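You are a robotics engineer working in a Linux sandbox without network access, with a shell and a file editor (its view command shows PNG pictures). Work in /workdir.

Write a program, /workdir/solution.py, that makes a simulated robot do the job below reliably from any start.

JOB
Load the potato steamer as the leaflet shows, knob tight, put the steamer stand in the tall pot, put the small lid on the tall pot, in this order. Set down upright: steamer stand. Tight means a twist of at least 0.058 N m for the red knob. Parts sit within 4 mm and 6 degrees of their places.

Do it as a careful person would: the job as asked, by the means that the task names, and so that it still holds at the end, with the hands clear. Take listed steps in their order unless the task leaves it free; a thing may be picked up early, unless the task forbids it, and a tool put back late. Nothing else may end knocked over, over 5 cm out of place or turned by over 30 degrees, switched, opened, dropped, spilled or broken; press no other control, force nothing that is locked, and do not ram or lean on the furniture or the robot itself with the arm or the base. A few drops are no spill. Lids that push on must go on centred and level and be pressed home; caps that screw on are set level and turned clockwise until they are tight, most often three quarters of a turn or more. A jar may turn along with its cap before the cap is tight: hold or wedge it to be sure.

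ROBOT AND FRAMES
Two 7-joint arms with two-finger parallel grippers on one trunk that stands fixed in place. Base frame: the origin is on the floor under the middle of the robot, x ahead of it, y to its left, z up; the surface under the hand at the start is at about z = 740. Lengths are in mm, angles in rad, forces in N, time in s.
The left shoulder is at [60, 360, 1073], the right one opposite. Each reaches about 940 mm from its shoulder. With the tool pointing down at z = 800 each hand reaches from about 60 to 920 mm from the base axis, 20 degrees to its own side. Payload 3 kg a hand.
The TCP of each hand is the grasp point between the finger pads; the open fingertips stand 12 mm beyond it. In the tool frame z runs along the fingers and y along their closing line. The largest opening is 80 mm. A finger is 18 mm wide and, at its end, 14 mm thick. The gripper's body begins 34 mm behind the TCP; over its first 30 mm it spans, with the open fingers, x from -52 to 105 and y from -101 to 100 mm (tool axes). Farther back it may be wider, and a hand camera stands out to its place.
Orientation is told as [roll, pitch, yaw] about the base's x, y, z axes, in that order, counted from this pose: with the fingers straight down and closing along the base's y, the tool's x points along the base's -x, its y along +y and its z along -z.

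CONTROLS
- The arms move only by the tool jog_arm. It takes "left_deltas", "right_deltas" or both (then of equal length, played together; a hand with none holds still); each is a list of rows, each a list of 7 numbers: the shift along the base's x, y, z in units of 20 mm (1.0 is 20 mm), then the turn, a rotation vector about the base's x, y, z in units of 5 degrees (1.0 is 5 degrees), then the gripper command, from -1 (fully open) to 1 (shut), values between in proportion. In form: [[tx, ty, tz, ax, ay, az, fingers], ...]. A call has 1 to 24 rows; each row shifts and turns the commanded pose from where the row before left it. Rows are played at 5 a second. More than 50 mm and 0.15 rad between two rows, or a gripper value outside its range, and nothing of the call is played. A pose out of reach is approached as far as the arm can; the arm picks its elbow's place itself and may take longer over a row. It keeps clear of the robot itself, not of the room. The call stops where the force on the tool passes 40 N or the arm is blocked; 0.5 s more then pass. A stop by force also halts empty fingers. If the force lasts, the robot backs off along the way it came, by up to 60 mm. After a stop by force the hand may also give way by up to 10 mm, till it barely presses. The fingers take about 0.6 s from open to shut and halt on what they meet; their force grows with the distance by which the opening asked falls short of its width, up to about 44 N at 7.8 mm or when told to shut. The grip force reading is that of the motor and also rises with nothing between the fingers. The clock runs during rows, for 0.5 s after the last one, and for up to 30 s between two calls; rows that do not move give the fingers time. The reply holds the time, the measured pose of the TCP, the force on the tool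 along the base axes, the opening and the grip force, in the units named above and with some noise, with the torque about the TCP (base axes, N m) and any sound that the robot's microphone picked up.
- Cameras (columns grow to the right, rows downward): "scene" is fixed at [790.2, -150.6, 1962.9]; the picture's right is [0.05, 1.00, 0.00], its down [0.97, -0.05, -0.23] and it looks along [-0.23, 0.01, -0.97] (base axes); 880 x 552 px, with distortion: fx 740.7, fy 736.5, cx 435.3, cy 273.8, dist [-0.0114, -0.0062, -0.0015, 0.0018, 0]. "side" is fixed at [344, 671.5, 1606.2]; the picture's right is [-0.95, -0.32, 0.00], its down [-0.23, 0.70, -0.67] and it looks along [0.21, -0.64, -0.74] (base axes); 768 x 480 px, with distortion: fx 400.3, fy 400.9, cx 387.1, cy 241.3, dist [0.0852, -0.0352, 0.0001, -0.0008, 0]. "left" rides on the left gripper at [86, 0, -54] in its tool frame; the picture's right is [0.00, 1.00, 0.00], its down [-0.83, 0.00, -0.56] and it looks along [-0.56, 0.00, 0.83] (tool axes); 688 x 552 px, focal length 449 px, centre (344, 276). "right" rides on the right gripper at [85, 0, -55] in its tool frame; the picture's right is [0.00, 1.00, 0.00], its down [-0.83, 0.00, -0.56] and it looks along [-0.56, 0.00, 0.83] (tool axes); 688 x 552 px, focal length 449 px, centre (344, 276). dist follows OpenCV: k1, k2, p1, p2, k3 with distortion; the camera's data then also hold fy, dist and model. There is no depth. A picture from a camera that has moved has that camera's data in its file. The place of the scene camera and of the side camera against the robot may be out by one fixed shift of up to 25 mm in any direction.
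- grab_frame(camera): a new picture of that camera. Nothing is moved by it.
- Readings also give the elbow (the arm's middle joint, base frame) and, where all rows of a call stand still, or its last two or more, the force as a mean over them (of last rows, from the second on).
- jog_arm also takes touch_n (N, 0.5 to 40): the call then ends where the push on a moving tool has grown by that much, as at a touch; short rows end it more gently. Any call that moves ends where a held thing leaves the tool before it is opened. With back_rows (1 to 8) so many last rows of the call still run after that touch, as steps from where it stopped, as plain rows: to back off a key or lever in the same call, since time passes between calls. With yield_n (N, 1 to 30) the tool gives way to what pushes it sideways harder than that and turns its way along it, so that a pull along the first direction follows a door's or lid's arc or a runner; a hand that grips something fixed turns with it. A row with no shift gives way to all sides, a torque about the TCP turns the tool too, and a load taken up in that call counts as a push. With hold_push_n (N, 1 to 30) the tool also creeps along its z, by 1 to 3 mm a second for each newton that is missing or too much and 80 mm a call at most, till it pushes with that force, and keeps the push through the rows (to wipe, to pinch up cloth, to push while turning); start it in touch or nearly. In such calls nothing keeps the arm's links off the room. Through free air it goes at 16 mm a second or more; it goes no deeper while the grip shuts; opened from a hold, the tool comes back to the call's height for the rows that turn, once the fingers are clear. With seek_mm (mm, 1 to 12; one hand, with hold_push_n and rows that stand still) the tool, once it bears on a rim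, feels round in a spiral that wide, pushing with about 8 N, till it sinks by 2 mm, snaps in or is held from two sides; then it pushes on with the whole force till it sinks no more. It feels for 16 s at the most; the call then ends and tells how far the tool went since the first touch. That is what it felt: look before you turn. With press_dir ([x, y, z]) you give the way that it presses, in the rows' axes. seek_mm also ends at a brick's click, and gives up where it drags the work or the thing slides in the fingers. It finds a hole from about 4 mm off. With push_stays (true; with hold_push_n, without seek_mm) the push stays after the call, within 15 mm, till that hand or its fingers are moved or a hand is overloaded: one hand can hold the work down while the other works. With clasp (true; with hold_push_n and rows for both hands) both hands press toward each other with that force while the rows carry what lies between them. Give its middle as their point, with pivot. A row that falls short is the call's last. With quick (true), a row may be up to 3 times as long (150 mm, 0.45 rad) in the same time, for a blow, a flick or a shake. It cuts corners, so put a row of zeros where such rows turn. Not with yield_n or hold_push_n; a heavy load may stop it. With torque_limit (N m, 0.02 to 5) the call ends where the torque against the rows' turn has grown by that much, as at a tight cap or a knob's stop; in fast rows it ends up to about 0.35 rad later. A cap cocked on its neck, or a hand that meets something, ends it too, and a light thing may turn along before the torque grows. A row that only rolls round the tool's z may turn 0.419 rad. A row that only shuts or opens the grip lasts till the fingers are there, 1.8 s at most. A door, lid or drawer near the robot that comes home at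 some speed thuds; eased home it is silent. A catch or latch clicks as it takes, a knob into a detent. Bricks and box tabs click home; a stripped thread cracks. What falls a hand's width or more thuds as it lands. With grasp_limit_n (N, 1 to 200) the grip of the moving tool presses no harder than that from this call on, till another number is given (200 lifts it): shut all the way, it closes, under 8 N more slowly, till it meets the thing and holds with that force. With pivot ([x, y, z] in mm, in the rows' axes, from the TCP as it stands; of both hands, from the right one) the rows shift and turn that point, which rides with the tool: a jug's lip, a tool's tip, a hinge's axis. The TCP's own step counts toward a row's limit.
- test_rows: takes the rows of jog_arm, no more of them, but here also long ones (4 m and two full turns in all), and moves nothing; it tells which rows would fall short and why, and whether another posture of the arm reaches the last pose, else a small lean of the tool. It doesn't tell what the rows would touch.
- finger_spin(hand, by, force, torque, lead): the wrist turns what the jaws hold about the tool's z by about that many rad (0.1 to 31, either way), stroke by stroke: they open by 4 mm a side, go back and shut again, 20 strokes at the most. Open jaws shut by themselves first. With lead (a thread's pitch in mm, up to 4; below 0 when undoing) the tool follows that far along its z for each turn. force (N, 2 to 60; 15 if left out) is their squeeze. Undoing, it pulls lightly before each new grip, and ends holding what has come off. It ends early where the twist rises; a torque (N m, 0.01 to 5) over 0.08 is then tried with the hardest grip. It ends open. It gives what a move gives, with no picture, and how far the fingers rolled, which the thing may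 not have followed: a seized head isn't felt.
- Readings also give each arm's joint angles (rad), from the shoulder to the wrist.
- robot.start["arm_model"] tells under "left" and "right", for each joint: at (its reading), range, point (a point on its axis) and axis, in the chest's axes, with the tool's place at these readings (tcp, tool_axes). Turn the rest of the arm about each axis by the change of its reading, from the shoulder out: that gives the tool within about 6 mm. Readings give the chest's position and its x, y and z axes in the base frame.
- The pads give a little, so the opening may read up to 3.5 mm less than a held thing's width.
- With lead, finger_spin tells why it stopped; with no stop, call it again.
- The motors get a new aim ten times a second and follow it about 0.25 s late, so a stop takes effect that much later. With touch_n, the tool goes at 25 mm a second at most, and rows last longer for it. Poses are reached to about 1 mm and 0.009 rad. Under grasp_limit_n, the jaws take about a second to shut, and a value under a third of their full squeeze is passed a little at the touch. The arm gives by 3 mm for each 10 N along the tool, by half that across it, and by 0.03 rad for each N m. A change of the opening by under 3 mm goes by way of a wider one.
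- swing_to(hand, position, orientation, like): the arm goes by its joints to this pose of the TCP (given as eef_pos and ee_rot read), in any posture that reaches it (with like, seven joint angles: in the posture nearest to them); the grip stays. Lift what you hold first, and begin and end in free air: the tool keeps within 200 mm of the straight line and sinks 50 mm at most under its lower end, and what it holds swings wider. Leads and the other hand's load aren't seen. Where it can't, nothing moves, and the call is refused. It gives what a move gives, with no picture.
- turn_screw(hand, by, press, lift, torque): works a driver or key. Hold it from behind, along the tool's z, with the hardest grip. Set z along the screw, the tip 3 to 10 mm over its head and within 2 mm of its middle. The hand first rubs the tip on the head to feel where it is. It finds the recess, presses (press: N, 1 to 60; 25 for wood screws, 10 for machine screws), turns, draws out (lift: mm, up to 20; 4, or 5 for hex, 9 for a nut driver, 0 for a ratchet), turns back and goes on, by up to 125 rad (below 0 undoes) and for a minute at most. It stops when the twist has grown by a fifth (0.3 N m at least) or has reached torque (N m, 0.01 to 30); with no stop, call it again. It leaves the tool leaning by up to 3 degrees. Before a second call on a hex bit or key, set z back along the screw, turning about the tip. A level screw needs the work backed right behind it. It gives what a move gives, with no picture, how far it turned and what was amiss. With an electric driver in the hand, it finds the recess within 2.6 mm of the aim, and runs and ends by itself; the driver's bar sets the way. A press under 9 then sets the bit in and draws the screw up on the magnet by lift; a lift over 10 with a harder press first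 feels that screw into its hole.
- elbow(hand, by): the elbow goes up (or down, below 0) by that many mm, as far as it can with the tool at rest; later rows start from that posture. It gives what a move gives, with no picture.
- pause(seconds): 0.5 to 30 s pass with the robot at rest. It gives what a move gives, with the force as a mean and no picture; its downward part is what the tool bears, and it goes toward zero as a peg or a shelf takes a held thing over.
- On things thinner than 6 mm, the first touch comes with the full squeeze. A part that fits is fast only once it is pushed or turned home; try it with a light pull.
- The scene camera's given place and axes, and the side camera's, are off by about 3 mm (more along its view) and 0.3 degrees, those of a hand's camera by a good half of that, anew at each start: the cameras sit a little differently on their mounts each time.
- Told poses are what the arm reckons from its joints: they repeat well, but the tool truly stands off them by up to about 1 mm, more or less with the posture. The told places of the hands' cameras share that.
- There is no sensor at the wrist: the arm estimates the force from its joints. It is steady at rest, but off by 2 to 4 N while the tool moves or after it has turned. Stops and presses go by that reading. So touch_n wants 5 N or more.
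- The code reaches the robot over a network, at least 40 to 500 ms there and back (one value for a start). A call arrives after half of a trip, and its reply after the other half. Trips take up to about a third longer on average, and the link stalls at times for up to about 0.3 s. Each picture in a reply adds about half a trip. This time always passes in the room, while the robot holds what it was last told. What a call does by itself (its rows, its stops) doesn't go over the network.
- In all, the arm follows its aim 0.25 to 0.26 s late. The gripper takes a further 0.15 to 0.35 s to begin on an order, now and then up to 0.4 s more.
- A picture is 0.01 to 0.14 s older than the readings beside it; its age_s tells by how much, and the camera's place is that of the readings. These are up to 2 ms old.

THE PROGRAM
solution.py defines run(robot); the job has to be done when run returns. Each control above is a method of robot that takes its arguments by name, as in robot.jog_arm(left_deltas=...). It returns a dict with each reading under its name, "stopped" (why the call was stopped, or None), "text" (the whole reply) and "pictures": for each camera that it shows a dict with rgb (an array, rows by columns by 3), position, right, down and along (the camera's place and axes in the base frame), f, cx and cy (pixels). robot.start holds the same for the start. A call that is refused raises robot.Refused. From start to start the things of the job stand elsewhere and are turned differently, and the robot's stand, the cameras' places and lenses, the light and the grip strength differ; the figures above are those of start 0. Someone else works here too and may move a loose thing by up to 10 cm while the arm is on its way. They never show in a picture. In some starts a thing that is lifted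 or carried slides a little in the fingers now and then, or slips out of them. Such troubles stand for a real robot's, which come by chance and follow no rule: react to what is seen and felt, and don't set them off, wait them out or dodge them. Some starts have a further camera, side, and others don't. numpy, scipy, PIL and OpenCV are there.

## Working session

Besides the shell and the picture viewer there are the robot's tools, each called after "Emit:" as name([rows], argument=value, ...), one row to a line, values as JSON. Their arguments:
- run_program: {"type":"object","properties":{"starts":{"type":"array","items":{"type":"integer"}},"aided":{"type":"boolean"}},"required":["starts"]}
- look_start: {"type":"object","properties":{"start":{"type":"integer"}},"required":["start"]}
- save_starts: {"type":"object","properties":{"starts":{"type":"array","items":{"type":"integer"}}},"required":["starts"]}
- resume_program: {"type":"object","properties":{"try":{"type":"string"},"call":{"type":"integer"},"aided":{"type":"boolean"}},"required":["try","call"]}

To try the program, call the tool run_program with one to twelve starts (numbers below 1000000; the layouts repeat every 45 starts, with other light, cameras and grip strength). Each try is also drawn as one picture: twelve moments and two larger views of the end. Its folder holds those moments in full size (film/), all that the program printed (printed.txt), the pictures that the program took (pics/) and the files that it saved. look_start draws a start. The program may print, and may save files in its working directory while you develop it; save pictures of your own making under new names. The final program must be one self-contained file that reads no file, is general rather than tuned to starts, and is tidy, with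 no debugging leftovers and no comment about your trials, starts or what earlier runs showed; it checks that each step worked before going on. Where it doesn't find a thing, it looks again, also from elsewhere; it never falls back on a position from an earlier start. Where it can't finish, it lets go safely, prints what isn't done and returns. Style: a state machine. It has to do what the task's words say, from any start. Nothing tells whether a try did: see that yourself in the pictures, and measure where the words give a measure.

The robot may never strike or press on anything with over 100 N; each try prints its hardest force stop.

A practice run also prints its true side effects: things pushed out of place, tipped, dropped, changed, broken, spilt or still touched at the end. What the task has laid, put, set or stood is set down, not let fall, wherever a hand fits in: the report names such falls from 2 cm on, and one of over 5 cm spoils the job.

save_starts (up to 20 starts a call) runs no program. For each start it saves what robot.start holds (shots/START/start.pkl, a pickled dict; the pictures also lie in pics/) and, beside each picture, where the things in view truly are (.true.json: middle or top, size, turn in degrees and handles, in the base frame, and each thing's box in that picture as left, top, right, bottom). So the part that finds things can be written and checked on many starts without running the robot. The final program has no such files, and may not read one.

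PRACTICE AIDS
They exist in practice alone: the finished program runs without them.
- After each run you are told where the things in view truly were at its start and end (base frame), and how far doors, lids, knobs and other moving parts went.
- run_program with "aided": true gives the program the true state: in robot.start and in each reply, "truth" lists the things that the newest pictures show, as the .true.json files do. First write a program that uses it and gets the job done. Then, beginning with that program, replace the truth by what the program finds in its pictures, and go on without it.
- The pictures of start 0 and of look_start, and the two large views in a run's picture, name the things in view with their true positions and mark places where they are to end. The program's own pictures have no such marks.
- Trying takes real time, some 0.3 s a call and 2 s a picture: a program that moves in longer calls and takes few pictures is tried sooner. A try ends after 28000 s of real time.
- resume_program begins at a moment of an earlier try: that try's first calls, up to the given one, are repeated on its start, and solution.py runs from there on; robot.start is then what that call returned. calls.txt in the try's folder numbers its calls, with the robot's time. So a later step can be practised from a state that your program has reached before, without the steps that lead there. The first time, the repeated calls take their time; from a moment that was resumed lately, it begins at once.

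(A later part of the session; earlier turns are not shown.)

```bash
cd /workdir && cat dev/p3_plan.py
```

```text
# -------------------------------------------------------------------- planning
# A pose is [x, y, z, roll, tilt, yaw]; its yaw runs on past half a turn, as the wrist does.
# An obstacle is an upright post: x, y, radius, top, and how far it is drawn out both ways along y.
# The hand is a set of balls: x, y, z, radius.

SIDE = {"left": 1, "right": -1}
SHOULDER = {hand: np.array([60.0, 360.0 * side, 1073.0]) for hand, side in SIDE.items()}
UPPER_ARM, FOREARM, FOREARM_KINK, WRIST_OFFSET, HAND_LENGTH = 326.6, 392.8, 12.1, 88.0, 207.0
SPIN_MIDDLE, SPIN_LIMIT = -45.0, 164.0
UPRIGHT_REACH, LEANING_REACH = 765.0, 825.0
WRIST_RADII = (60.0, 53.0, 60.0, 33.0)
YAWS = np.arange(-260, 261, 10)
WIDE_OPEN, FINGERTIP, FINGER_WIDTH, FINGER_THICKNESS = 80.0, 12.0, 18.0, 14.0
HAND_ROOM = 52.0
AWKWARD, BARRED = 8.0, 100.0
FAR = 1e4

HAND_BALLS = np.array([
    *((side * x, y, z, 10)
      for side, y, (x, z) in product((-1, 1), range(-90, 91, 12), ((10, -44), (14, -66), (19, -92), (22, -119)))),
    *product((-42, -30), (-11, 0, 11), (-53, -68, -85), [10]),
    *product((89, 105), (-5, 5), (-68, -82), [10]),
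    *((x, y, 0.44 * x - 128, 8) for x in range(30, 86, 9) for y in (-5, 5)),
    *((x, y, -108, 10) for x, y, _ in 36 * heading(np.arange(0, 360, 20))),
    (0, 0, -140, 46), (0, 0, -180, 48), (0, 0, -225, 52),
], float)


def finger_balls(opening):
    """The room that the fingers sweep between this opening and a held thing."""
    return np.array([(x, side * y, z, 5.0)
                     for side, x, (z, back) in product((-1, 1), (-4, 4), ((7, 9), (-4, 12), (-16, 18), (-28, 24)))
                     for y in np.linspace(18, opening / 2 + back, 3)])


def tool_axes(poses):
    return turn("xyz", poses[..., 3:]) * (-1, 1, -1)


def pose_at(point, tilt, yaw, place_in_tool=(0, 0, 0), roll=0):
    """Pose(s) with the given attitude that have the point at a place in the tool's axes."""
    poses = np.stack(np.broadcast_arrays(*point, roll, tilt, yaw), axis=-1).astype(float)
    poses[..., :3] -= tool_axes(poses) @ place_in_tool
    return poses


def raised(poses, by):
    return poses + (0, 0, by, 0, 0, 0)


def at_z(pose, z):
    return raised(pose, z - pose[2])


def bearing(hand, points):
    span = points[..., :3] - SHOULDER[hand]
    return np.degrees(np.arctan2(span[..., 1], span[..., 0]))


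def excess(value, easy, limit):
    """A cost: nothing up to the easy value, 1 at the limit, barred beyond it."""
    share = np.maximum((value - easy) / (limit - easy), 0)
    return share ** 2 + BARRED * (share > 1)


def posture(hand, poses):
    """The arm's strain in each pose, with its elbow up, and the middles of its wrist's balls."""
    axes = tool_axes(poses)
    back, fingers = -axes[..., 0], axes[..., 2]
    root = poses[:, :3] - HAND_LENGTH * fingers
    forearm = heading(bearing(hand, root))
    for _ in range(6):
        across = unit(forearm - dot(forearm, fingers) * fingers)
        wrist = root - WRIST_OFFSET * across
        span = wrist - SHOULDER[hand]
        reach = np.linalg.norm(span, axis=1, keepdims=True)
        corner = np.arccos(np.clip((FOREARM ** 2 + reach ** 2 - UPPER_ARM ** 2) / (2 * FOREARM * reach), -1, 1))
        pitch = np.arcsin(span[:, 2:] / reach) - corner - np.radians(FOREARM_KINK)
        outward = heading(bearing(hand, wrist))
        forearm = outward * np.cos(pitch) + UP * np.sin(pitch)
    hinge = unit(np.cross(forearm, fingers))
    bend = np.degrees(np.arccos(np.clip(dot(forearm, fingers), -1, 1)))
    roll = np.degrees(np.arccos(np.clip(dot(hinge, np.cross(UP, outward)), -1, 1)))
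    about = poses[:, 5:] - bearing(hand, wrist)[:, None]
    spin = SIDE[hand] * (about + wrap(np.degrees(np.arctan2(dot(back, hinge), dot(back, across))) - about))
    strain = (excess(reach, 660, 712) + excess(reach, 310, 230) + excess(bend, 55, 18) + excess(bend, 140, 172)
              + excess(roll, 45, 105) + excess(abs(spin - SPIN_MIDDLE), SPIN_LIMIT - 45, SPIN_LIMIT - 10))
    bulge = wrist - SIDE[hand] * 75 * hinge
    return strain[:, 0], np.stack([wrist, bulge, wrist - 110 * forearm, bulge - 110 * forearm], axis=1)


def within_reach(hand, poses):
    """Poses in free air, shifted to or from the shoulder where the arm would be stretched or folded up."""
    span = posture(hand, np.atleast_2d(poses))[1][:, 0] - SHOULDER[hand]
    level = np.linalg.norm(span[:, :2], axis=1, keepdims=True)
    least, most = (np.sqrt(np.maximum(reach ** 2 - span[:, 2:] ** 2, 0)) for reach in (250, 700))
    shift = span[:, :2] * (np.clip(level, least, most) / level - 1)
    return poses + np.pad(shift, ((0, 0), (0, 4))).reshape(poses.shape)


def overreach(places):
    """By how much a stand is too far off for one of the hands to turn its knob, or for the right one to lift it."""
    left, right = (apart(places, SHOULDER[hand]) for hand in HANDS)
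    return np.maximum(np.minimum(left, right) - UPRIGHT_REACH, right - LEANING_REACH)


def crowding(middles, radii, posts):
    """For each post and pose: 0 if all balls are well clear of it, 1 at a touch, more inside."""
    shares = [np.zeros(len(middles))]
    for x, y, radius, top, stretch in posts:
        beside = np.hypot(middles[..., 0] - x, np.maximum(abs(middles[..., 1] - y) - stretch, 0)) - radius
        gap = np.hypot(np.maximum(beside, 0), np.maximum(middles[..., 2] - top, 0)) - radii
        shares.append(np.maximum(1 - gap / (4 + 0.8 * radii), 0).max(axis=1))
    return np.array(shares)


def pose_costs(hand, poses, posts, opening=WIDE_OPEN, rims=()):
    """What each pose costs in strain and in nearness to obstacles."""
    cost, wrist = posture(hand, poses)
    usable = cost < BARRED
    if usable.any():
        balls = np.vstack([finger_balls(opening), HAND_BALLS])
        middles = poses[usable, None, :3] + balls[:, :3] @ tool_axes(poses[usable]).transpose(0, 2, 1)
        middles, radii = np.hstack([middles, wrist[usable]]), np.r_[balls[:, 3], WRIST_RADII]
        near = apart(posts[:, None], poses).min(axis=1) - posts[:, 2] - posts[:, 4] < 300
        cost[usable] += 3 * excess(crowding(middles, radii, posts[near]), 0, 1.1).sum(axis=0)
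        cost[usable] += 2 * crowding(middles, radii, rims).max(axis=0) ** 2
    return cost


@dataclass
class Spot:
    """Where the hand takes or leaves a thing.

    The point lies at a depth along the fingers, or under it if the fingertips would pass the floor.
    """
    point: np.ndarray
    depth: float
    opening: float
    posts: np.ndarray
    rims: np.ndarray = ()
    floor: float = 0.0
    roll: float = 0.0

    def pose(self, tilt, yaw):
        corner = (FINGER_WIDTH / 2, self.opening / 2 + FINGER_THICKNESS, FINGERTIP - self.depth)
        tips = self.point[2] - abs(turn("xy", (self.roll, tilt))[2]) @ corner
        return raised(pose_at(self.point, tilt, yaw, (0, 0, self.depth), self.roll), max(self.floor - tips, 0))

    def costs(self, hand, tilt, yaws):
        poses = self.pose(tilt, yaws)
        return (pose_costs(hand, poses, self.posts, self.opening, self.rims) + posture(hand, raised(poses, 150))[0]
                + excess(-SIDE[hand] * self.point[1], 0, 260))


@dataclass
class Plan:
    cost: float
    hand: str
    take: np.ndarray
    leave: np.ndarray
    opening: float


def cheapest(plans):
    return min(plans, key=lambda plan: plan.cost)


def plan_transfer(source, target, tilts, starts, failed, twist=0.0, period=10, lean=0, top=UP):
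    """The best hand and poses to take a thing and to leave it, turned by twist (mod period) and tipped by lean.

    tilts: the favourite first. starts: the present pose of each hand that may be used.
    failed: plans that came to nothing; others like them are shunned.
    top: where the thing's top points; the tipping has to bring it up.
    """
    turns = YAWS[None, :] - YAWS[:, None]
    astray = np.linalg.norm(top[:2]) + np.sign(lean) * heading(YAWS) @ top > 0.02
    turning = 0.002 * abs(turns + twist) + BARRED * ((turns % period != 0) | astray[:, None])
    plans = []
    for (hand, start), tilt in product(starts.items(), tilts):
        stay = (apart(start, source.point) < 30) & (abs(start[4] - tilt) < 2) & (abs(start[5] - YAWS) < 2)
        taking = source.costs(hand, tilt, YAWS) + 0.001 * abs(YAWS - start[5]) - 0.4 * stay
        for plan in failed:
            if plan.hand == hand and plan.take[4] == tilt and apart(plan.take, source.point) < 15:
                taking += 3 * (abs(plan.take[5] - YAWS) < 25)
        total = taking[:, None] + target.costs(hand, tilt + lean, YAWS + twist) + turning + 0.02 * abs(tilt - tilts[0])
        take, leave = np.unravel_index(np.argmin(total), total.shape)
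        plans.append(Plan(total[take, leave], hand, source.pose(tilt, YAWS[take]),
                          target.pose(tilt + lean, YAWS[leave] + twist), source.opening))
    return cheapest(plans)


def plan_look(hand, yaw, point, distance, posts):
    """A pose of about that yaw whose camera looks steeply down at the point."""
    tilts, yaws = np.array(list(product((30, 20, 10, 0, -10), yaw + np.arange(-180, 181, 15)))).T
    poses = pose_at(point, tilts, yaws, CAMERA_PLACE + distance * unit(CAMERA_AXES[2] - 0.07 * CAMERA_AXES[1]))
    return poses[np.argmin(pose_costs(hand, poses, posts) + 0.01 * abs(yaws - yaw) - 0.03 * tilts)]


def plan_way(hand, start, goal, height, posts):
    """Up, and across at a safe height to above the goal; with upright fingers between where that is easier."""
    first, last = at_z(start, max(height, start[2])), at_z(goal, max(height, goal[2]))
    count = int(max(np.linalg.norm((last - first)[:3]) / 40, np.linalg.norm((last - first)[3:]) / 7)) + 2
    direct = np.linspace(first, last, count)
    upright = direct.copy()
    upright[:, 4] = np.interp(np.linspace(0, 3, count), range(4), (first[4], 0, 0, last[4]))
    direct, upright = within_reach(hand, direct), within_reach(hand, upright)
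    return upright if pose_costs(hand, direct, posts).mean() > pose_costs(hand, upright, posts).mean() + 0.3 else direct


def plan_nearer_place(place, posts, covered):
    """A free place for the stand, as far within reach as is of use, with a free way to it; else its own."""
    radii = np.r_[np.maximum(posts[:, 2], HAND_ROOM) + PLATE_RADIUS, np.full(len(covered), FOOT_RADIUS)]
    middles = np.vstack([posts[:, :2], covered[:, :2]])

    def room(point):
        return (apart(point, middles) - radii).min()

    places = place + np.multiply.outer(np.arange(15, 121, 7.5), heading(np.arange(100, 261, 10))).reshape(-1, 3)
    free = [other for other in places if room(other) > 8 and room((place + other) / 2) > min(room(place), 0)]
    return min([place, *free], key=lambda other: max(overreach(other), -35) + apart(other, place) / 5)


class Scene:
    """What is known of the things on the table."""

    def __init__(self):
        self.stand = self.knob = self.pot = self.lid = None
        self.plates, self.potatoes, self.empty_cups = [], [], []
        self.tiers, self.knob_set = 0, False
        self.back, self.middle, self.wall = 590.0, 0.0, -520.0

    def widen(self):
        """The leaflet stands behind the farthest part, and the wall beyond the pot."""
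        small = [thing for thing in self.potatoes + [self.knob] if thing and thing.seen_twice]
        for things, room in (([self.stand], 150), (self.plates, 85), (small, 30)):
            self.back = max([self.back] + [thing.place[0] + room for thing in things if thing])
        if self.stand and not self.middle:
            self.middle = self.stand.place[1]
        if self.pot:
            self.wall = min(self.wall, self.pot.place[1] - 140)

    def posts(self, *without, tiers=None):
        tiers = tiers or self.tiers
        stack = [(ROD_WIDTH / 2, ROD_TOP), (HUB_WIDTH / 2, tier_foot(tiers + 1)),
                 (PLATE_RADIUS, max(tier_foot(tiers) + 9, 3))]
        if self.knob_set:
            stack.append((KNOB_WIDTH / 2, tier_foot(TIERS + 1) + 2 * KNOB_MIDDLE))
        shapes = [
            ([self.stand], stack),
            (self.plates, [(PLATE_RADIUS, PLATE_DISC + 3), (HUB_WIDTH / 2, HUB_TOP)]),
            (self.potatoes + [self.knob], [(POTATO_RADIUS + 1, 12)]),
            ([self.pot], [(POT_RADIUS, POT_TOP)]),
            ([self.lid], [(LID_RADIUS, 12), (75, 30), (LID_KNOB_WIDTH / 2, LID_KNOB_MIDDLE + 6)]),
        ]
        posts = [(*thing.place[:2], radius, thing.place[2] + top, 0)
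                 for things, shape in shapes for thing in things if thing and thing not in without
                 for radius, top in shape]
        if self.pot:
            corners = self.pot.place + (HANDLE_REACH - 10) * heading(self.pot.yaw + np.array([-9, 9, 171, 189]))
            posts += [(x, y, 19, z + HANDLE_HEIGHT + 5, 0) for x, y, z in corners]
        leaflet = [(self.back + 15 + 0.64 * z, self.middle + 120, 15, TABLE_Z + z, 230) for z in range(10, 251, 40)]
        wall = [(500, self.wall - FAR, FAR, FAR, 0)]
        return np.array(posts + leaflet + wall)


# ---------------------------------------------------------------------- moving

TRAVEL_Z, POT_ROOM = 955.0, 330.0
MM_PER_DEGREE = 5.6
SOFT_FORCE, FULL_FORCE = 6.0, 200.0
ELBOW_PLAY = np.radians(18)


class Arms:
    """Both arms, with their grippers and cameras."""

    def __init__(self, robot, scene):
        self.robot, self.scene = robot, scene
        self.readings = dict(robot.start)
        self.opening = dict.fromkeys(HANDS, WIDE_OPEN)
        self.held_width = dict.fromkeys(HANDS, 0.0)
        self.camera_error = dict.fromkeys(HANDS, np.zeros(6))

    def gap(self, hand):
        return self.readings[hand + "_finger_gap"]

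    def twist(self, hand):
        return self.readings[hand + "_wrist_torque"][2]

    def pose(self, hand):
        pose = np.r_[self.readings[hand + "_eef_pos"], np.degrees(self.readings[hand + "_ee_rot"])]
        about = bearing(hand, pose) + SIDE[hand] * np.degrees(self.readings[hand + "_joint angles"][6])
        pose[5] = about + wrap(pose[5] - about)
        return pose

    def rest(self, seconds=0.5):
        self.note(self.robot.pause(seconds=seconds))

    def look(self, hand):
        self.rest()
        picture = self.robot.grab_frame(camera=hand)["pictures"][hand]
        return View(picture, self.pose(hand)[:3], self.gap(hand), self.camera_error[hand])

    def row(self, hand, shift=(0, 0, 0), spin=(0, 0, 0)):
        return np.r_[np.divide(shift, 20), np.divide(spin, 5), 1 - self.opening[hand] / 40].round(4).tolist()

    def rows(self, hand, way, stride=45.0):
        """Rows that lead through these poses, by at most a stride each."""
        rows, here = [], self.pose(hand)
        for goal in way:
            count = max(np.linalg.norm((goal - here)[:3]), MM_PER_DEGREE * np.linalg.norm((goal - here)[3:])) / stride
            for there in np.linspace(here, goal, int(np.ceil(count - 1e-6)) + 1)[1:]:
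                spin = Rotation.from_matrix(tool_axes(there) @ tool_axes(here).T).as_rotvec(degrees=True)
                rows.append(self.row(hand, (there - here)[:3], spin))
                here = there
        return rows

    def note(self, reply):
        """Take in the reply to a move. Tells whether a touch that was asked for ended it."""
        self.readings.update(reply)
        for hand in HANDS:
            if self.gap(hand) < 0.6 * self.held_width[hand] - 1:
                self.held_width[hand] = 0.0
                raise Setback("the thing slipped out of the fingers")
        stop = reply["stopped"]
        if stop and "as was asked" not in stop and ("left the tool" not in stop or any(self.held_width.values())):
            raise Setback(stop)
        if "out of reach" in reply["text"]:
            raise Setback("a pose is out of reach")
        return bool(stop)

    def play(self, rows, **options):
        """Play rows, given for each hand. Tells whether a touch ended them."""
        count = max(map(len, rows.values()))
        rows = {hand: own + [self.row(hand)] * (count - len(own)) for hand, own in rows.items()}
        for first in range(0, count, 24):
            deltas = {hand + "_deltas": own[first:first + 24] for hand, own in rows.items()}
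            if self.note(self.robot.jog_arm(**deltas, **options)):
                return True
        return False

    def move(self, ways, stride=45.0):
        """Lead each named hand through its poses, and make sure that it got there."""
        self.play({hand: self.rows(hand, way, stride) for hand, way in ways.items()})
        for hand, way in ways.items():
            miss = self.pose(hand) - way[-1]
            if np.linalg.norm(miss[:3]) > 12 or abs(miss[3:]).max() > 4:
                raise Setback(f"the {hand} hand fell short of its pose")

    def straighten(self, hand):
        """The elbow drifts aside as the arm moves about; bring it back over the arm."""
        pose, joints = self.pose(hand), np.array(self.readings[hand + "_joint angles"])
        if abs(joints[2]) > ELBOW_PLAY:
            swing = -SIDE[hand] * np.radians(bearing(hand, posture(hand, pose[None])[1][0, 0]))
            joints[:3] = swing, joints[1] * np.cos(joints[0] - swing), 0
            with suppress(self.robot.Refused):
                self.note(self.robot.swing_to(hand=hand, position=pose[:3].tolist(), like=joints.tolist(),
                                              orientation=list(self.readings[hand + "_ee_rot"])))

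    def travel(self, hand, goal, height=TRAVEL_Z, stride=45.0):
        """Up, across and down. Near the pot, which someone may have shifted, the hand feels its way down."""
        here = self.pose(hand)
        if apart(here, goal) > 12 or abs(here - goal)[3:].max() > 6:
            self.move({hand: plan_way(hand, here, goal, height, self.scene.posts())}, stride)
            self.straighten(hand)
        pot = self.scene.pot
        if pot and apart(goal, pot.place) < POT_ROOM and goal[2] < min(self.pose(hand)[2] - 5, TABLE_Z + POT_TOP):
            if self.feel(hand, goal, 12, 6):
                raise Setback("the hand met something on its way down")
        elif abs(self.pose(hand) - goal).max() > 2:
            self.move({hand: [goal]}, stride)

    def feel(self, hand, goal, force=8.0, stride=4.0):
        """Go slowly towards a pose until something is touched."""
        return self.play({hand: self.rows(hand, [goal], stride)}, touch_n=force)

    def grip(self, hand, width, force=FULL_FORCE):
        self.opening[hand] = 0.0
        self.play({hand: [self.row(hand)] * 2}, grasp_limit_n=force)
        if abs(self.gap(hand) - width) > max(0.2 * width, 2.5):
            raise Setback(f"the fingers shut to {self.gap(hand):.0f} mm, not {width:.0f} mm")
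        self.held_width[hand] = width

    def let_go(self, hand, opening, height=0.0):
        """Open the fingers, at first only so far that they still guide the thing; then rise to a height."""
        rows, here = [], self.pose(hand)
        way = [raised(here, 30), within_reach(hand, at_z(here, max(height, here[2] + 30)))] if height else []
        if height and self.held_width[hand]:
            self.opening[hand] = self.gap(hand) + 3.3
            rows = [self.row(hand)] * 6
        self.opening[hand], self.held_width[hand] = opening, 0.0
        self.play({hand: rows + [self.row(hand)] * 3 + self.rows(hand, way)})
```

```bash
cd /workdir && sed -n 1,420p dev/p4_job.py
```

```text
# --------------------------------------------------------------------- the job

PARK = {"left": np.array([370.0, 560, 1200, 0, 0, 30]), "right": np.array([390.0, -345, 1300, 0, 0, 0])}
# Lookouts: how far short of the leaflet, y of the left and of the right hand, tilt.
LOOKOUTS = [(290, 370, -100, 28), (290, 90, -350, 28), (150, 90, -350, 18), (150, 370, -110, 18),
            (260, 230, -230, 28), (130, 240, -220, 22), (330, 480, 0, 30), (200, 0, -360, 30)]
LEAST_LOOKOUTS, LOOKOUT_Z = 4, 1130.0
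PLATE_CARRY_Z, LID_CARRY_Z, STAND_CARRY_Z = 1000.0, 1020.0, 1105.0
STAND_STRIDE, STAND_TILTS = 5.0, (0, 8, -8, 16, -16, -22)
ROD_TILTS, LID_TILTS = (*STAND_TILTS, -30, -38), (0, 10, -10, 20, -20, -32)
HUB_GRIP, PLATE_OPENING, PLATE_TILTS = HUB_TOP - 4.0, 50.0, (45, 42)
ROD_ROOM, ROD_OPENING = 97.0, 26.0
FIRST_CUP_YAW = 180.0
POTATO_DEPTH, POTATO_OPENING, POTATO_FORCE = 7.5, 50.0, 25.0
POTATO_TILTS = (0, 15, -15, -22, 25, 35)
KNOB_DEPTH, KNOB_OPENING, KNOB_TILTS = 7.5, 46.0, (0, 12, -12, -22, 22, 32)
KNOB_TIPPINGS = [(-22, 68), (46, -68)]
KNOB_SEARCH = [(0, 0), (-1.8, 0), (1.8, 0), (-0.9, 1.6), (0.9, -1.6), (0.9, 1.6), (-0.9, -1.6),
               (-3.6, 0), (3.6, 0), (-2.7, 1.6), (2.7, -1.6), (2.7, 1.6), (-2.7, -1.6)]
LID_SEARCH = [(0, 0), (0, 0), (2.8, 0), (-2.8, 0), (1.4, 2.4), (1.4, -2.4), (-1.4, 2.4), (-1.4, -2.4)]
STROKE, SNUG_STEP = 268.0, 22.3
LIGHT_PRESS, FIRM_PRESS = 2.0, 4.0
PLACE_LIMIT, STAND_TOLERANCE, LID_TOLERANCE, CUP_TOLERANCE = 4.0, 2.0, 3.3, 2.8
TURN_TOLERANCE = 3.5
MOST_SETBACKS, MOST_STEPS = 5, 200


class State(Enum):
    """Each state is run by the method of Job that has its name."""
    SURVEY = "look over the table"
    CALIBRATE = "true up the cameras"
    INSPECT_STAND = "check what is on the stand"
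    DRAW_STAND = "bring the stand within reach"
    TAKE_PLATE = "take a plate"
    THREAD_PLATE = "put the plate on the rod"
    ALIGN_PLATE = "turn the top plate so that its cups are over those below"
    TAKE_POTATO = "take a potato"
    SEAT_POTATO = "put the potato in a cup"
    CENTRE_POTATO = "shift a potato to the middle of its cup"
    FREE_KNOB = "move the knob to where it can be gripped from above"
    INSPECT_KNOB = "check how the knob lies"
    RIGHT_KNOB = "stand the knob up"
    TAKE_KNOB = "take the knob"
    SET_KNOB = "set the knob on the rod"
    TIGHTEN_KNOB = "tighten the knob"
    TAKE_STAND = "take the stand"
    LOWER_STAND = "put the stand in the pot"
    INSPECT_POT = "check the stand in the pot"
    CENTRE_STAND = "shift the stand to the middle of the pot"
    TAKE_LID = "take the lid"
    SET_LID = "put the lid on the pot"
    INSPECT_LID = "check the lid on the pot"
    RECOVER = "put back what is held and rise"
    GIVE_UP = "set down what could not be put back"
    FINISH = "take the hands away"


def first_of(sightings, name):
    if not sightings:
        raise Setback(f"the {name} is not where it was expected")
    return sightings[0]


def distinct(sightings, spacing):
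    """The best sighting of each thing; first those that the most pictures agree on."""
    kept = []
    for thing in sorted(sightings, key=lambda thing: -thing.score):
        same = [other for other in kept if apart(thing.place, other.place) <= spacing]
        if not same:
            kept.append(replace(thing))
        elif apart(thing.place, same[0].place) < 12:
            same[0].score += thing.score
    return sorted(kept, key=lambda thing: -thing.score)


class Job:
    def __init__(self, robot):
        self.robot = robot
        self.scene = Scene()
        self.arms = Arms(robot, self.scene)
        self.hand = "left"
        self.plan = None
        self.held = None
        self.failed_plans, self.free_places = [], []
        self.stray = self.lowest_plate = None
        self.wood, self.pad_fits = {}, {hand: [] for hand in HANDS}
        self.calibrated = False
        self.knob_top, self.knob_turned = UP, 0.0
        self.knob_moved = self.knob_tight = self.stand_in_pot = self.lid_on = False
        self.setbacks, self.touch_ups, self.flaws = Counter(), Counter(), {}

    def run(self):
        state = State.SURVEY
        for _ in range(MOST_STEPS):
            if state is State.FINISH or self.setbacks[self.progress()] > MOST_SETBACKS:
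                break
            state = self.step(state)
        if state is not State.FINISH:
            self.step(State.RECOVER)
            self.step(State.GIVE_UP)
        self.step(State.FINISH)

    def step(self, state):
        try:
            return getattr(self, state.name.lower())()
        except (Setback, self.robot.Refused, ValueError, cv2.error) as trouble:
            print(f"Could not {state.value}: {trouble}.")
            self.setbacks[self.progress()] += 1
            self.failed_plans += [self.plan] if self.plan else []
            return State.RECOVER

    def potatoes_left(self):
        return len(CUP_ANGLES) * (TIERS - self.scene.tiers) + len(self.scene.empty_cups)

    def progress(self):
        return self.scene.tiers, self.potatoes_left(), self.knob_tight, self.stand_in_pot

    def may_touch_up(self, name, most=3):
        """A thing that is a little off its place is set right a few times at the most."""
        self.touch_ups[name, self.progress()] += 1
        return self.touch_ups[name, self.progress()] <= most

    # ------------------------------------------------------------ shared moves

    def plan_transfer(self, source, target, tilts, hands=HANDS, **turning):
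        starts = {hand: self.arms.pose(hand) for hand in hands}
        return plan_transfer(source, target, tilts, starts, self.failed_plans, **turning)

    def plan_tight_grip(self, source, target, tilts):
        """Where room is short, the hand also leans sideways, and takes a thing at another tilt than it leaves it."""
        plans = [self.plan_transfer(source, target, tilts)]
        if plans[0].cost > AWKWARD:
            source = replace(source, floor=source.point[2] - POTATO_MIDDLE + 1)
            others = [self.plan_transfer(replace(source, roll=roll), target, (*tilts, 45), lean=lean)
                      for roll, lean in product((0, 12, -12), (0, 20, -20))]
            plans += [replace(plan, cost=plan.cost + AWKWARD / 2) for plan in others]
        return cheapest(plans)

    def park(self, hand):
        if abs(self.arms.pose(hand) - PARK[hand]).max() > 20:
            self.arms.travel(hand, PARK[hand])

    def use(self, hand):
        """Work with this hand from now on, with the other one out of its way."""
        self.hand = hand
        self.park(HANDS[hand == "left"])

    def look_at(self, point, distance, yaw=None):
        yaw = self.arms.pose(self.hand)[5] if yaw is None else yaw
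        self.arms.travel(self.hand, plan_look(self.hand, yaw, point, distance, self.scene.posts()))
        return self.arms.look(self.hand)

    def approach(self, plan, hover):
        self.plan = plan
        self.use(plan.hand)
        self.arms.opening[self.hand] = plan.opening
        self.arms.travel(self.hand, raised(plan.take, hover))

    def take(self, thing, name, plan_for, find, hover, width, force=FULL_FORCE):
        """Go over a thing, look at it again from close by or, if it is hidden there, from above, and grip it."""
        def fitting_plan():
            plan = plan_for(thing)
            if plan.cost >= BARRED:
                raise Setback(f"the hand does not fit at the {name}")
            return plan

        plan = fitting_plan()
        for _ in range(3):
            self.approach(plan, hover)
            sightings = (find(self.arms.look(self.hand), thing.place, 20)
                         or find(self.look_at(plan.take[:3], 280), thing.place, 20))
            vars(thing).update(vars(first_of(sightings, name)))
            plan = fitting_plan()
            if plan.hand == self.plan.hand and np.allclose(plan.take[3:], self.plan.take[3:]):
                break
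        self.approach(plan, hover)
        self.arms.travel(self.hand, raised(plan.take, 22), stride=25)
        self.arms.feel(self.hand, plan.take, stride=5)
        if self.arms.pose(self.hand)[2] > plan.take[2] + 2.5 + min(self.setbacks[self.progress()], 2):
            raise Setback(f"the fingers met something beside the {name}")
        self.arms.grip(self.hand, width, force)
        pose = self.arms.pose(self.hand)
        self.held = thing.seen_from(pose[:3], tool_axes(pose))

    def measure_held(self, view, name, rings):
        """Note how the held thing lies in the fingers, which it may have slid or swung in. Gives its sighting."""
        fits = []
        for swing, slide in product((0, -5, 5), (0, -4, -8)):
            slid = replace(self.held, place=self.held.place + slide * self.held.axes[:, 2])
            guess = slid.carried_by(view.tcp, view.tool @ turn("y", swing))
            fits.append(fit_rings(view, rings, guess, 10, 10, (14, 7, 4, 2)))
        thing = max(fits, key=lambda fit: fit.score)
        if thing.score < 0.2:
            raise Setback(f"the {name} does not show in the fingers as it should")
        self.held = thing.seen_from(view.tcp, view.tool)
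        return thing

    def lower(self, pose, slow_from, beyond, force=8.0):
        """Bring the held thing down to a pose, slowly at the end. Gives the height left over."""
        self.arms.move({self.hand: [raised(pose, slow_from + 15), raised(pose, slow_from)]})
        self.arms.feel(self.hand, raised(pose, -beyond), force)
        return self.arms.pose(self.hand)[2] - pose[2]

    def nudge(self, plan, width):
        """Grip a thing on the stand softly, and shift or turn it a little without lifting it."""
        if plan.cost < BARRED:
            self.approach(plan, 30)
            if self.lower(plan.take, 15, 0) < 3:
                self.arms.grip(self.hand, width, SOFT_FORCE)
                across = np.linspace(plan.take, at_z(plan.leave, plan.take[2]), 6)
                self.arms.move({self.hand: [*across[1:], plan.leave]})
            self.let_go()
        return State.INSPECT_STAND

    def let_go(self, height=TRAVEL_Z):
        self.arms.let_go(self.hand, self.plan.opening, height)

    def on_ground(self, find, middle):
        """Wraps a finder of small things so that it also tells their height and the rims round them."""
        def find_with_ground(view, near, reach):
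            things = find(view, near, reach)
            for thing in things:
                ground, thing.rims = read_ground(view, thing.place, self.wood[self.hand])
                thing.place = view.on_level(view.pixel(thing.place), ground + middle)
            return things
        return find_with_ground

    def confirm_stand(self, view):
        """Make sure that the stand is where it was, and note how it stands now."""
        scene = self.scene
        seen = first_of(find_stand(view, scene.stand.place, 12, scene.tiers), "stand")
        twist = wrap(seen.yaw - scene.stand.yaw, 120)
        if scene.empty_cups and abs(twist) > 15:
            raise Setback("the stand has turned")
        scene.stand = replace(seen, axes=turn("z", scene.stand.yaw + twist))

    # ----------------------------------------------------------------- looking

    def survey(self):
        scene, views = self.scene, []
        for count, (short, left_y, right_y, tilt) in enumerate(LOOKOUTS, 1):
            self.arms.opening = dict.fromkeys(HANDS, WIDE_OPEN)
            goals = {hand: pose_at((np.clip(scene.back - short, 400, 670), y, LOOKOUT_Z), tilt, 0)
                     for hand, y in zip(HANDS, (left_y, right_y))}
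            self.arms.move({hand: plan_way(hand, self.arms.pose(hand), goal, TRAVEL_Z, scene.posts())
                            for hand, goal in goals.items()})
            for hand in HANDS:
                self.arms.straighten(hand)
                views.append(self.arms.look(hand))
                if not self.calibrated:
                    self.learn_camera(hand, views[-1])
            if count >= LEAST_LOOKOUTS or not self.calibrated:
                missing = self.take_stock(views)
            if count >= LEAST_LOOKOUTS and not missing:
                break
        if {"stand", "pot", "lid"} & set(missing):
            raise Setback("not found: " + ", ".join(missing))
        if not self.calibrated:
            return State.CALIBRATE
        if self.stand_in_pot:
            return State.TAKE_LID
        return State.INSPECT_POT if scene.stand.place[2] > TABLE_Z + 4 else State.INSPECT_STAND

    def learn_camera(self, hand, view):
        """Note how the wood looks to a camera, and how that camera sits on its mount."""
        self.wood.setdefault(hand, wood_warmth(view))
        self.pad_fits[hand].append(calibrate_on_pads(view))
        self.arms.camera_error[hand] = np.median(self.pad_fits[hand], axis=0)
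        view.correct(self.arms.camera_error[hand])

    def take_stock(self, views):
        """Note where the things are in these pictures. Gives the names of those that are missing."""
        scene = self.scene

        def everywhere(find, z, spacing):
            return distinct([thing for view in views for thing in view.all(find, z)], spacing)

        def best(things, otherwise=None):
            return max(things, key=lambda thing: thing.score, default=otherwise)

        scene.pot = best(everywhere(find_pot, TABLE_Z, 100), scene.pot if self.stand_in_pot else None)
        stand_found = self.stand_in_pot or self.recognise_stand(views, everywhere)
        lids = [lid for lid in everywhere(find_lid, TABLE_Z, 40) if not self.behind_stand(lid)]
        if self.stand_in_pot:
            lids += everywhere(find_lid, self.lid_seat()[2], 40)
        scene.lid = best(lids)
        scene.plates, scene.potatoes, scene.knob = [], [], None
        if stand_found and scene.tiers < TIERS:
            scene.plates = [plate for plate in everywhere(find_plates, TABLE_Z + TRAY_FLOOR, 100)
                            if all(apart(plate.place, thing.place) > 70 for thing in (scene.stand, scene.lid) if thing)]
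        scene.widen()
        if stand_found and self.potatoes_left():
            scene.potatoes = [potato for potato in everywhere(find_potatoes, TABLE_Z + 2 + POTATO_MIDDLE, 24)
                              if potato.place[0] < scene.back + 60 * potato.seen_twice
                              and not self.behind_stand(potato)]
        if stand_found and not scene.knob_set:
            scene.knob = best(everywhere(find_knobs, TABLE_Z + 2 + KNOB_MIDDLE, 24))
        scene.widen()
        found = {"stand": stand_found, "pot": scene.pot, "lid": scene.lid, "knob": scene.knob or scene.knob_set,
                 "plates": len(scene.plates) >= TIERS - scene.tiers,
                 "potatoes": len(scene.potatoes) >= self.potatoes_left()}
        return [name for name, there in found.items() if not there]

    def recognise_stand(self, views, everywhere):
        """Find the stand near its last place or in the pot, with a plate more or less than thought."""
        scene = self.scene
        options = []
        if scene.stand and self.calibrated:
            places = [at_height(scene.stand.place, TABLE_Z)]
            if self.knob_tight and scene.pot:
                places = [place for place in places if apart(place, scene.pot.place) > POT_RADIUS]
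                places.append(at_height(scene.pot.place, TABLE_Z + POT_FLOOR))
            counts = [tiers for tiers in range(1, TIERS + 1) if abs(tiers - scene.tiers) <= (not scene.knob_set)]
            options = [(stand, tiers) for view, place, tiers in product(views, places, counts)
                       for stand in find_stand(view, place, 130, tiers, 0.5)]
            for stand, _ in options:
                stand.score -= min(apart(stand.place, place) for place in places) / 300
        if scene.tiers <= 1:
            bare = everywhere(find_bare_stand, TABLE_Z, 100)
            options += [(stand, 0) for stand in bare if stand.seen_twice or not options]
        if options:
            scene.stand, tiers = max(options, key=lambda option: option[0].score)
            if tiers != scene.tiers:
                scene.empty_cups = list(CUP_ANGLES) if tiers > scene.tiers else []
                scene.tiers = tiers
        return bool(options)

    def behind_stand(self, thing):
        """Whether the line of sight to a sighting passes through the plates on the stand."""
        stand, sight = self.scene.stand, thing.eye - thing.place
        heights = [stand.place[2] + tier_foot(tier + 1) + CUP_SEAT for tier in range(self.scene.tiers)]
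        crossings = [thing.place + sight * (z - thing.place[2]) / sight[2] for z in heights]
        return any(apart(point, stand.place) < PLATE_RADIUS for point in crossings)

    def calibrate(self):
        """Looks at the stand from opposite sides tell how each camera is turned on its mount."""
        looks = []
        for hand, yaw in (("right", 0), ("left", -135), ("left", 45)):
            self.use(hand)
            view = self.look_at(self.scene.stand.place, 340, yaw)
            self.confirm_stand(view)
            looks.append((HANDS.index(hand), view, view.pixel(self.scene.stand.place)))
        errors = np.array([self.arms.camera_error[hand] for hand in HANDS])

        def misfit(x):
            errors[:, 3:5] = x[2:].reshape(2, 2)
            misses = []
            for index, view, pixel in looks:
                view.correct(errors[index])
                misses.append(view.on_level(pixel, TABLE_Z)[:2] - x[:2])
            return np.r_[np.ravel(misses), x[2:] / 10]

        fit = least_squares(misfit, np.r_[self.scene.stand.place[:2], np.zeros(4)])
        if abs(misfit(fit.x)).max() > 1.5:
            raise Setback("the stand moved between the looks")
        self.arms.camera_error = dict(zip(HANDS, errors))
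        self.scene.stand.place = at_height(fit.x, TABLE_Z)
        self.calibrated = True
        return self.next_step()

    def inspect_stand(self):
        """Look down on the stand, and see whether anything on it has to be set right."""
        scene = self.scene
        self.use(self.hand)
        top = scene.stand.place + max(tier_foot(scene.tiers) + PLATE_DISC, 0) * UP
        view = self.look_at(top, TRAVEL_Z + 95 - top[2])
        scene.stand = first_of(find_stand(view, scene.stand.place, 30, scene.tiers, 0.55), "stand")
        if scene.knob_set and not self.knob_tight and not knob_on_rod(view, scene.stand):
            scene.knob_set = False
            raise Setback("the knob is not on the rod")
        cups = dict(zip(CUP_ANGLES, read_cups(view, scene.stand, scene.tiers) if scene.tiers else []))
        expected, scene.empty_cups = scene.empty_cups, [angle for angle, (_, potato) in cups.items() if not potato]
        on_plate = find_potatoes(view, top + POTATO_MIDDLE * UP, PLATE_RADIUS) if scene.empty_cups else []
        for potato in on_plate:
            off = {angle: apart(potato.place, seat) for angle, (seat, _) in cups.items()}
            if min(off.values()) > CUP_RADIUS / 2 and self.may_touch_up("loose potato"):
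                self.stray = min(scene.empty_cups, key=off.get), potato
                return State.CENTRE_POTATO
        if len(scene.empty_cups) > len(expected):
            raise Setback("a potato is not in its cup")
        askew = TURN_TOLERANCE < abs(self.plate_twist()) < 25
        if askew and not scene.empty_cups and not scene.knob_set and self.may_touch_up("plate"):
            return State.ALIGN_PLATE
        for angle, (seat, potato) in cups.items():
            if potato and apart(potato.place, seat) > CUP_TOLERANCE and self.may_touch_up("potato"):
                self.stray = angle, potato
                return State.CENTRE_POTATO
        self.flaws[f"a potato on plate {scene.tiers} not in the middle of its cup"] = any(
            potato and apart(potato.place, seat) > PLACE_LIMIT for seat, potato in cups.values())
        return self.next_step()

    def next_step(self):
        """What the leaflet asks for next."""
        scene = self.scene
        if overreach(scene.stand.place) > 0 and scene.knob_set == self.knob_tight:
            if self.may_touch_up("reach", 1 if self.potatoes_left() else MOST_SETBACKS):
                return State.DRAW_STAND
        if self.better_knob_place():
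            return State.FREE_KNOB
        if scene.empty_cups:
            return State.TAKE_POTATO
        if scene.tiers < TIERS:
            return State.TAKE_PLATE
        if scene.knob_set:
            return State.TAKE_STAND if self.knob_tight else State.TIGHTEN_KNOB
        if not scene.knob:
            raise Setback("the knob is not to be seen")
        return State.INSPECT_KNOB if self.knob_moved else State.TAKE_KNOB

    def handle_spot(self, stand_place):
        """Where the stand can be lifted: by its knob, or else by the free end of its rod."""
        scene = self.scene
        if self.knob_tight:
            return self.rod_spot(stand_place, -3)
        floor = stand_place[2] + tier_foot(scene.tiers + 1) + 1.5
        return Spot(stand_place + (ROD_TOP - 15) * UP, 3, ROD_OPENING, scene.posts(scene.stand), floor=floor)

    def draw_stand(self):
        """Once there is room, lift a stand that is too far off just clear of the table, and set it down nearer."""
        def plan_for(stand):
```

```bash
cd /workdir && sed -n 190,345p dev/p2_vision.py; cat dev/t69.py; cat dev/t76.py; cat resume.py; ls; ls -t tries 2>/dev/null | head -20
```

```text
def fit_rings(view, rings, thing, height_play=2.0, slant_play=1.0, reaches=(4, 2.5, 1.5)):
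    """Refine the pose of a thing so that its circles lie on the edges of the picture."""
    points, ahead = [], []
    for x, y, z, radius in rings:
        angles = np.linspace(0, 360, int(20 + 1.5 * radius), endpoint=False)
        points.append((x, y, z) + radius * heading(angles))
        ahead.append(points[-1] + 0.1 * heading(angles + 90))
    points, ahead = np.vstack(points), np.vstack(ahead)
    shows_yaw = any(x or y for x, y, _, _ in rings)
    play = np.array([30, 30, height_play, slant_play, slant_play, 10 if shows_yaw else 0.01])

    def pose(x):
        return thing.place + x[:3], Rotation.from_rotvec(x[3:], degrees=True).as_matrix() @ thing.axes

    def project(x, local):
        place, axes = pose(x)
        return view.pixel(place + local @ axes.T)

    x = np.zeros(6)
    for reach in reaches:
        pixels = project(x, points)
        normals = unit(project(x, ahead) - pixels)[:, ::-1] * (1, -1)
        offset, strength = view.nearest_edges(view.log, pixels, normals, reach)
        shown = sample(view.free, pixels) > 0.99
        weight = shown * strength / (strength + 0.1)

        def misfit(x):
            miss = ((project(x, points) - pixels) * normals).sum(axis=1) - offset
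            return np.r_[0.5 * weight * miss / (1 + (2 * miss / reach) ** 2) ** 0.4, x / play]

        x = least_squares(misfit, x).x
    miss = ((project(x, points) - pixels) * normals).sum(axis=1) - offset
    score = (weight * (abs(miss) < 1)).sum() / max(shown.sum(), len(points) / 2)
    place, axes = pose(x)
    return Thing(place, score, axes, view.eye)


def ring_colour(view, centre, radii):
    """Median log colour on level circles round a point."""
    points = centre + np.multiply.outer(radii, heading(np.arange(0, 360, 10))).reshape(-1, 3)
    shown = view.sees(points)
    return np.median(sample(view.log, view.pixel(points[shown] if shown.any() else points)), axis=0)


def warmth(log_colour):
    return log_colour[..., 0] - log_colour[..., 2]


def redness(log_colour):
    return log_colour[..., 0] - 1.4 * log_colour[..., 1] + 0.4 * log_colour[..., 2]


def find_plates(view, near, reach, least=0.5, play=3.0):
    """Plates that stand, hub up, with their foot at about the height of near."""
    search = RingSearch(view, near + PLATE_DISC * UP, reach)
    cups = search.ring(CUP_RADIUS)
    best, best_yaw = np.full(cups.shape, -9.0, np.float32), np.zeros(cups.shape)
    for yaw in np.arange(0, 120, 2.5):
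        shifts = np.rint(CUP_CIRCLE * heading(yaw + CUP_ANGLES)[:, :2] / search.step).astype(int)
        total = sum(np.roll(cups, tuple(-shift), (0, 1)) for shift in shifts)
        best_yaw[total > best] = yaw
        best = np.maximum(best, total)
    score = 0.4 * search.ring(PLATE_RADIUS) + 0.2 * best
    plates = []
    for index in search.peaks(score, least, 160):
        guess = Thing(search.grid[index] - PLATE_DISC * UP, axes=turn("z", best_yaw[index]))
        plate = fit_rings(view, PLATE_RINGS + HUB_RINGS, guess, play, play)
        plates.append(replace(plate, score=score[index]))
    return plates


def find_bare_stand(view, near, reach):
    """The stand without plates: a plain metal disc on the wood."""
    _, _, height, radius = STAND_RINGS[0]
    search = RingSearch(view, at_height(near, TABLE_Z + height), reach)
    score = search.ring(radius)
    found = []
    for index in search.peaks(score, 0.55, 80):
        centre = search.grid[index]
        inside, outside = ring_colour(view, centre, [35, 50]), ring_colour(view, centre, [66, 72])
        if warmth(outside) - warmth(inside) > 0.2:
            stand = fit_rings(view, STAND_RINGS, Thing(centre - height * UP), 0.7, 0.1)
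            found.append(replace(stand, score=score[index]))
    return found


def find_stand(view, near, reach, tiers, least=0.4):
    """The stand with so many plates on it; it has the yaw of its top plate."""
    if not tiers:
        return find_bare_stand(view, near, reach)
    top = near + tier_foot(tiers) * UP
    return [replace(plate, place=at_height(plate.place, near[2]))
            for plate in find_plates(view, top, reach, least, 0.7) if abs(plate.place[2] - top[2]) < 7]


def find_full_stand(view, near, reach):
    return find_stand(view, near, reach, TIERS)


def find_pot(view, near, reach):
    """The open pot: a bright rim round a dark inside. Its yaw is that of its handles."""
    (_, _, height, outer), (_, _, _, inner) = POT_RINGS
    search = RingSearch(view, at_height(near, TABLE_Z + height), reach)
    score = (search.ring(outer) + search.ring(inner)) / 2
    found = []
    for index in search.peaks(score, 0.5, 120):
        centre = search.grid[index]
        rim, inside = ring_colour(view, centre, [(outer + inner) / 2]), ring_colour(view, centre, [78, 84])
        if rim.mean() - inside.mean() > 0.5:
            pot = fit_rings(view, POT_RINGS, Thing(centre - height * UP), 0.7, 0.1, (2.5, 2, 1.5))
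            pot.place = at_height(view.on_level(view.pixel(pot.place + height * UP), TABLE_Z + height), TABLE_Z)
            yaws = np.arange(0, 180, 5.0)
            bars = pot.place + HANDLE_HEIGHT * UP + HANDLE_REACH * heading(yaws[:, None] + (-10, 0, 10, 170, 180, 190))
            yaw = yaws[np.argmax(redness(sample(view.log, view.pixel(bars))).mean(axis=1))]
            found.append(replace(pot, score=score[index], axes=turn("z", yaw)))
    return found


def find_lid(view, near, reach):
    """The lid, with its foot at about the height of near: a steel band round a red knob."""
    (_, _, height, outer), (_, _, inner_height, inner) = LID_RINGS
    search = RingSearch(view, near + height * UP, reach)
    score = (search.ring(outer) + RingSearch(view, near + inner_height * UP, reach).ring(inner)) / 2
    found = []
    for index in search.peaks(score, 0.35, 120):
        foot = search.grid[index] - height * UP
        if redness(ring_colour(view, foot + LID_KNOB_MIDDLE * UP, [17])) > 0.7:
            lid = fit_rings(view, LID_RINGS, Thing(foot), 3.0, 2.0)
            found.append(replace(lid, score=score[index]))
    return found


def find_knobs(view, near, reach, waist=KNOB_WIDTH / 4):
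    """Round red patches of the knob's size, with their middle at the height of near. A waist parts two patches."""
    red = cv2.morphologyEx(np.uint8(redness(view.log) > KNOB_REDNESS), cv2.MORPH_CLOSE, np.ones((5, 5), np.uint8))
    neck = int(waist * view.focal / np.linalg.norm(near - view.eye)) | 1
    red = cv2.morphologyEx(red, cv2.MORPH_OPEN, cv2.getStructuringElement(cv2.MORPH_ELLIPSE, (neck, neck)))
    found = []
    for contour in cv2.findContours(red, cv2.RETR_EXTERNAL, cv2.CHAIN_APPROX_NONE)[0]:
        hull = cv2.convexHull(contour)
        if cv2.contourArea(contour) < max(150, 0.8 * cv2.contourArea(hull)):
            continue
        rays = view.ray(hull[:, 0])
        sight = unit(rays.mean(axis=0))
        across = sight_axes(sight)
        flat = (rays / (rays @ sight)[:, None] @ across.T).astype(np.float32) * 1000
        moments = cv2.moments(flat)
        middle = sight + np.array([moments["m10"], moments["m01"]]) / moments["m00"] / 1000 @ across
        place = view.on_level(view.pixel(view.eye + 100 * middle), near[2])
        width = 2 * np.sqrt(moments["m00"] / np.pi) * np.linalg.norm(place - view.eye) / 1000
        roundness = moments["m00"] / (np.pi * cv2.minEnclosingCircle(flat)[1] ** 2)
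        if abs(width - KNOB_WIDTH - 0.5) < 4.5 and roundness > 0.7 and apart(place, near) <= reach:
            found.append(Thing(place, roundness, eye=view.eye))
    return sorted(found, key=lambda knob: -knob.score)

exec(open('/workdir/dev/tw.py').read())
E=[]
for f in files('0[2-4]*','SET_LID'):
    view=v=vw(f); T={t['name']:t for t in v.p['truth']}
    if 'small lid' not in T: continue
    held=Thing(*v.p['held'][:1],axes=v.p['held'][1]); foot=np.array(T['small lid']['centre'])-31*UP
    lid=held.carried_by(v.tcp,v.tool)
    v.hide(drum(v.tcp,22,(-14,4)))
    fits=[]; t=time.process_time()
    for swing, slide in product((0, -5, 5), (0, -4, -8)):
        slid = replace(held, place=held.place + slide * held.axes[:, 2])
        guess = slid.carried_by(view.tcp, view.tool @ turn("y", swing))
        fits.append(fit_rings(view, HELD_LID_RINGS, guess, 10, 10, (14, 7, 4, 2)))
    p=max(fits,key=lambda f:f.score); t=time.process_time()-t
    v.hide(drum(v.tcp,19.5,(-32,0)))
    e=p.place+31*(p.axes[:,2]-UP)-foot; pot=find_pot(v,at_height(T['tall pot']['centre'],740),12) if 'tall pot' in T else []
    R=turn('z',np.degrees(v.p['read']['right_ee_rot'][2]))
    pe=pot and (pot[0].place-T['tall pot']['centre'])
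    print(v.p['file'][14:-12],'tilt %.0f'%np.degrees(v.p['read']['right_ee_rot'][1]),(e@R).round(1),'sl %.1f'%p.slant,T['small lid']['tilt'],'%.2f'%p.score,sum(f.score>p.score-.05 for f in fits),'pot',pot and (pe@R)[:2].round(1),pot and 'rel %.1f'%apart(pe,e),'%.1fs'%t)
exec(open('/workdir/dev/t60.py').read().split("d='")[0])
L=[]
for f in files('0[2-4]*','TAKE_LID'):
    v=vw(f); T={t['name']:t for t in v.p['truth']}
    if 'small lid' in T and T['small lid']['centre'][2]<780: L.append((f,v,np.array(T['small lid']['centre'])-31*UP,T['small lid']['tilt']))
L.append(('/workdir/runs/4601',pv('/workdir/runs/052_start4601/pics/536_right.png',62),np.array([770,-140,740.]),0))
for name,rings,a,b in (('now',LID_RINGS,3,2),('skirt',HELD_LID_RINGS[:3],3,2),('mid',LID_RINGS,.7,1),('tight',LID_RINGS,.2,.1)):
    E=[]
    for f,v,foot,tilt in L:
        if not v.sees(foot+57*UP): continue
        p=fit_rings(v,rings,Thing(at_height(foot,740)+(.7,-.5,0)),a,b); e=(p.place+31*(p.axes[:,2]-UP)-foot)
        if tilt or '4601' in f: print('  ',f[14:],e,p.slant,tilt,p.score)
        else: E.append(np.r_[e,p.slant,p.score])
    print(name,len(E),np.mean(E,0),np.std(E,0),np.abs(E).max(0))
# resume.py run[,run...] STATE k [extra files] : build solution.py that resumes at the k-th entry of STATE
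import sys,pickle,base64,os
A=[]
for r in sys.argv[1].split(','):
    S=[b for b in pickle.load(open(f'/workdir/runs/{r}/states.pkl','rb')) if pickle.loads(b)['state']==sys.argv[2]][int(sys.argv[3])]
    s=pickle.loads(S);print(r,'call',s['calls'],'t',s['t']);A.append(base64.b64encode(S))
open('/workdir/dev/p9_resume.py','w').write(f"""import base64
_run0=run
def run(robot):
    global RESUME
    RESUME=min((pickle.loads(base64.b64decode(a)) for a in {A!r}),key=lambda s:abs(s['t']-robot.start['t']))
    _run0(robot)
""")
os.system('sh /workdir/mk.sh dev/p9_debug.py dev/p9_resume.py '+' '.join(sys.argv[4:]))
__pycache__
bak041
bak046
ctx.sh
dev
dev_bak_0945
ed.py
final_v2.py
final_v3.py
lg.sh
lib.py
mk.sh
pics
resume.py
runs
shots
solution.py
start0
v
```

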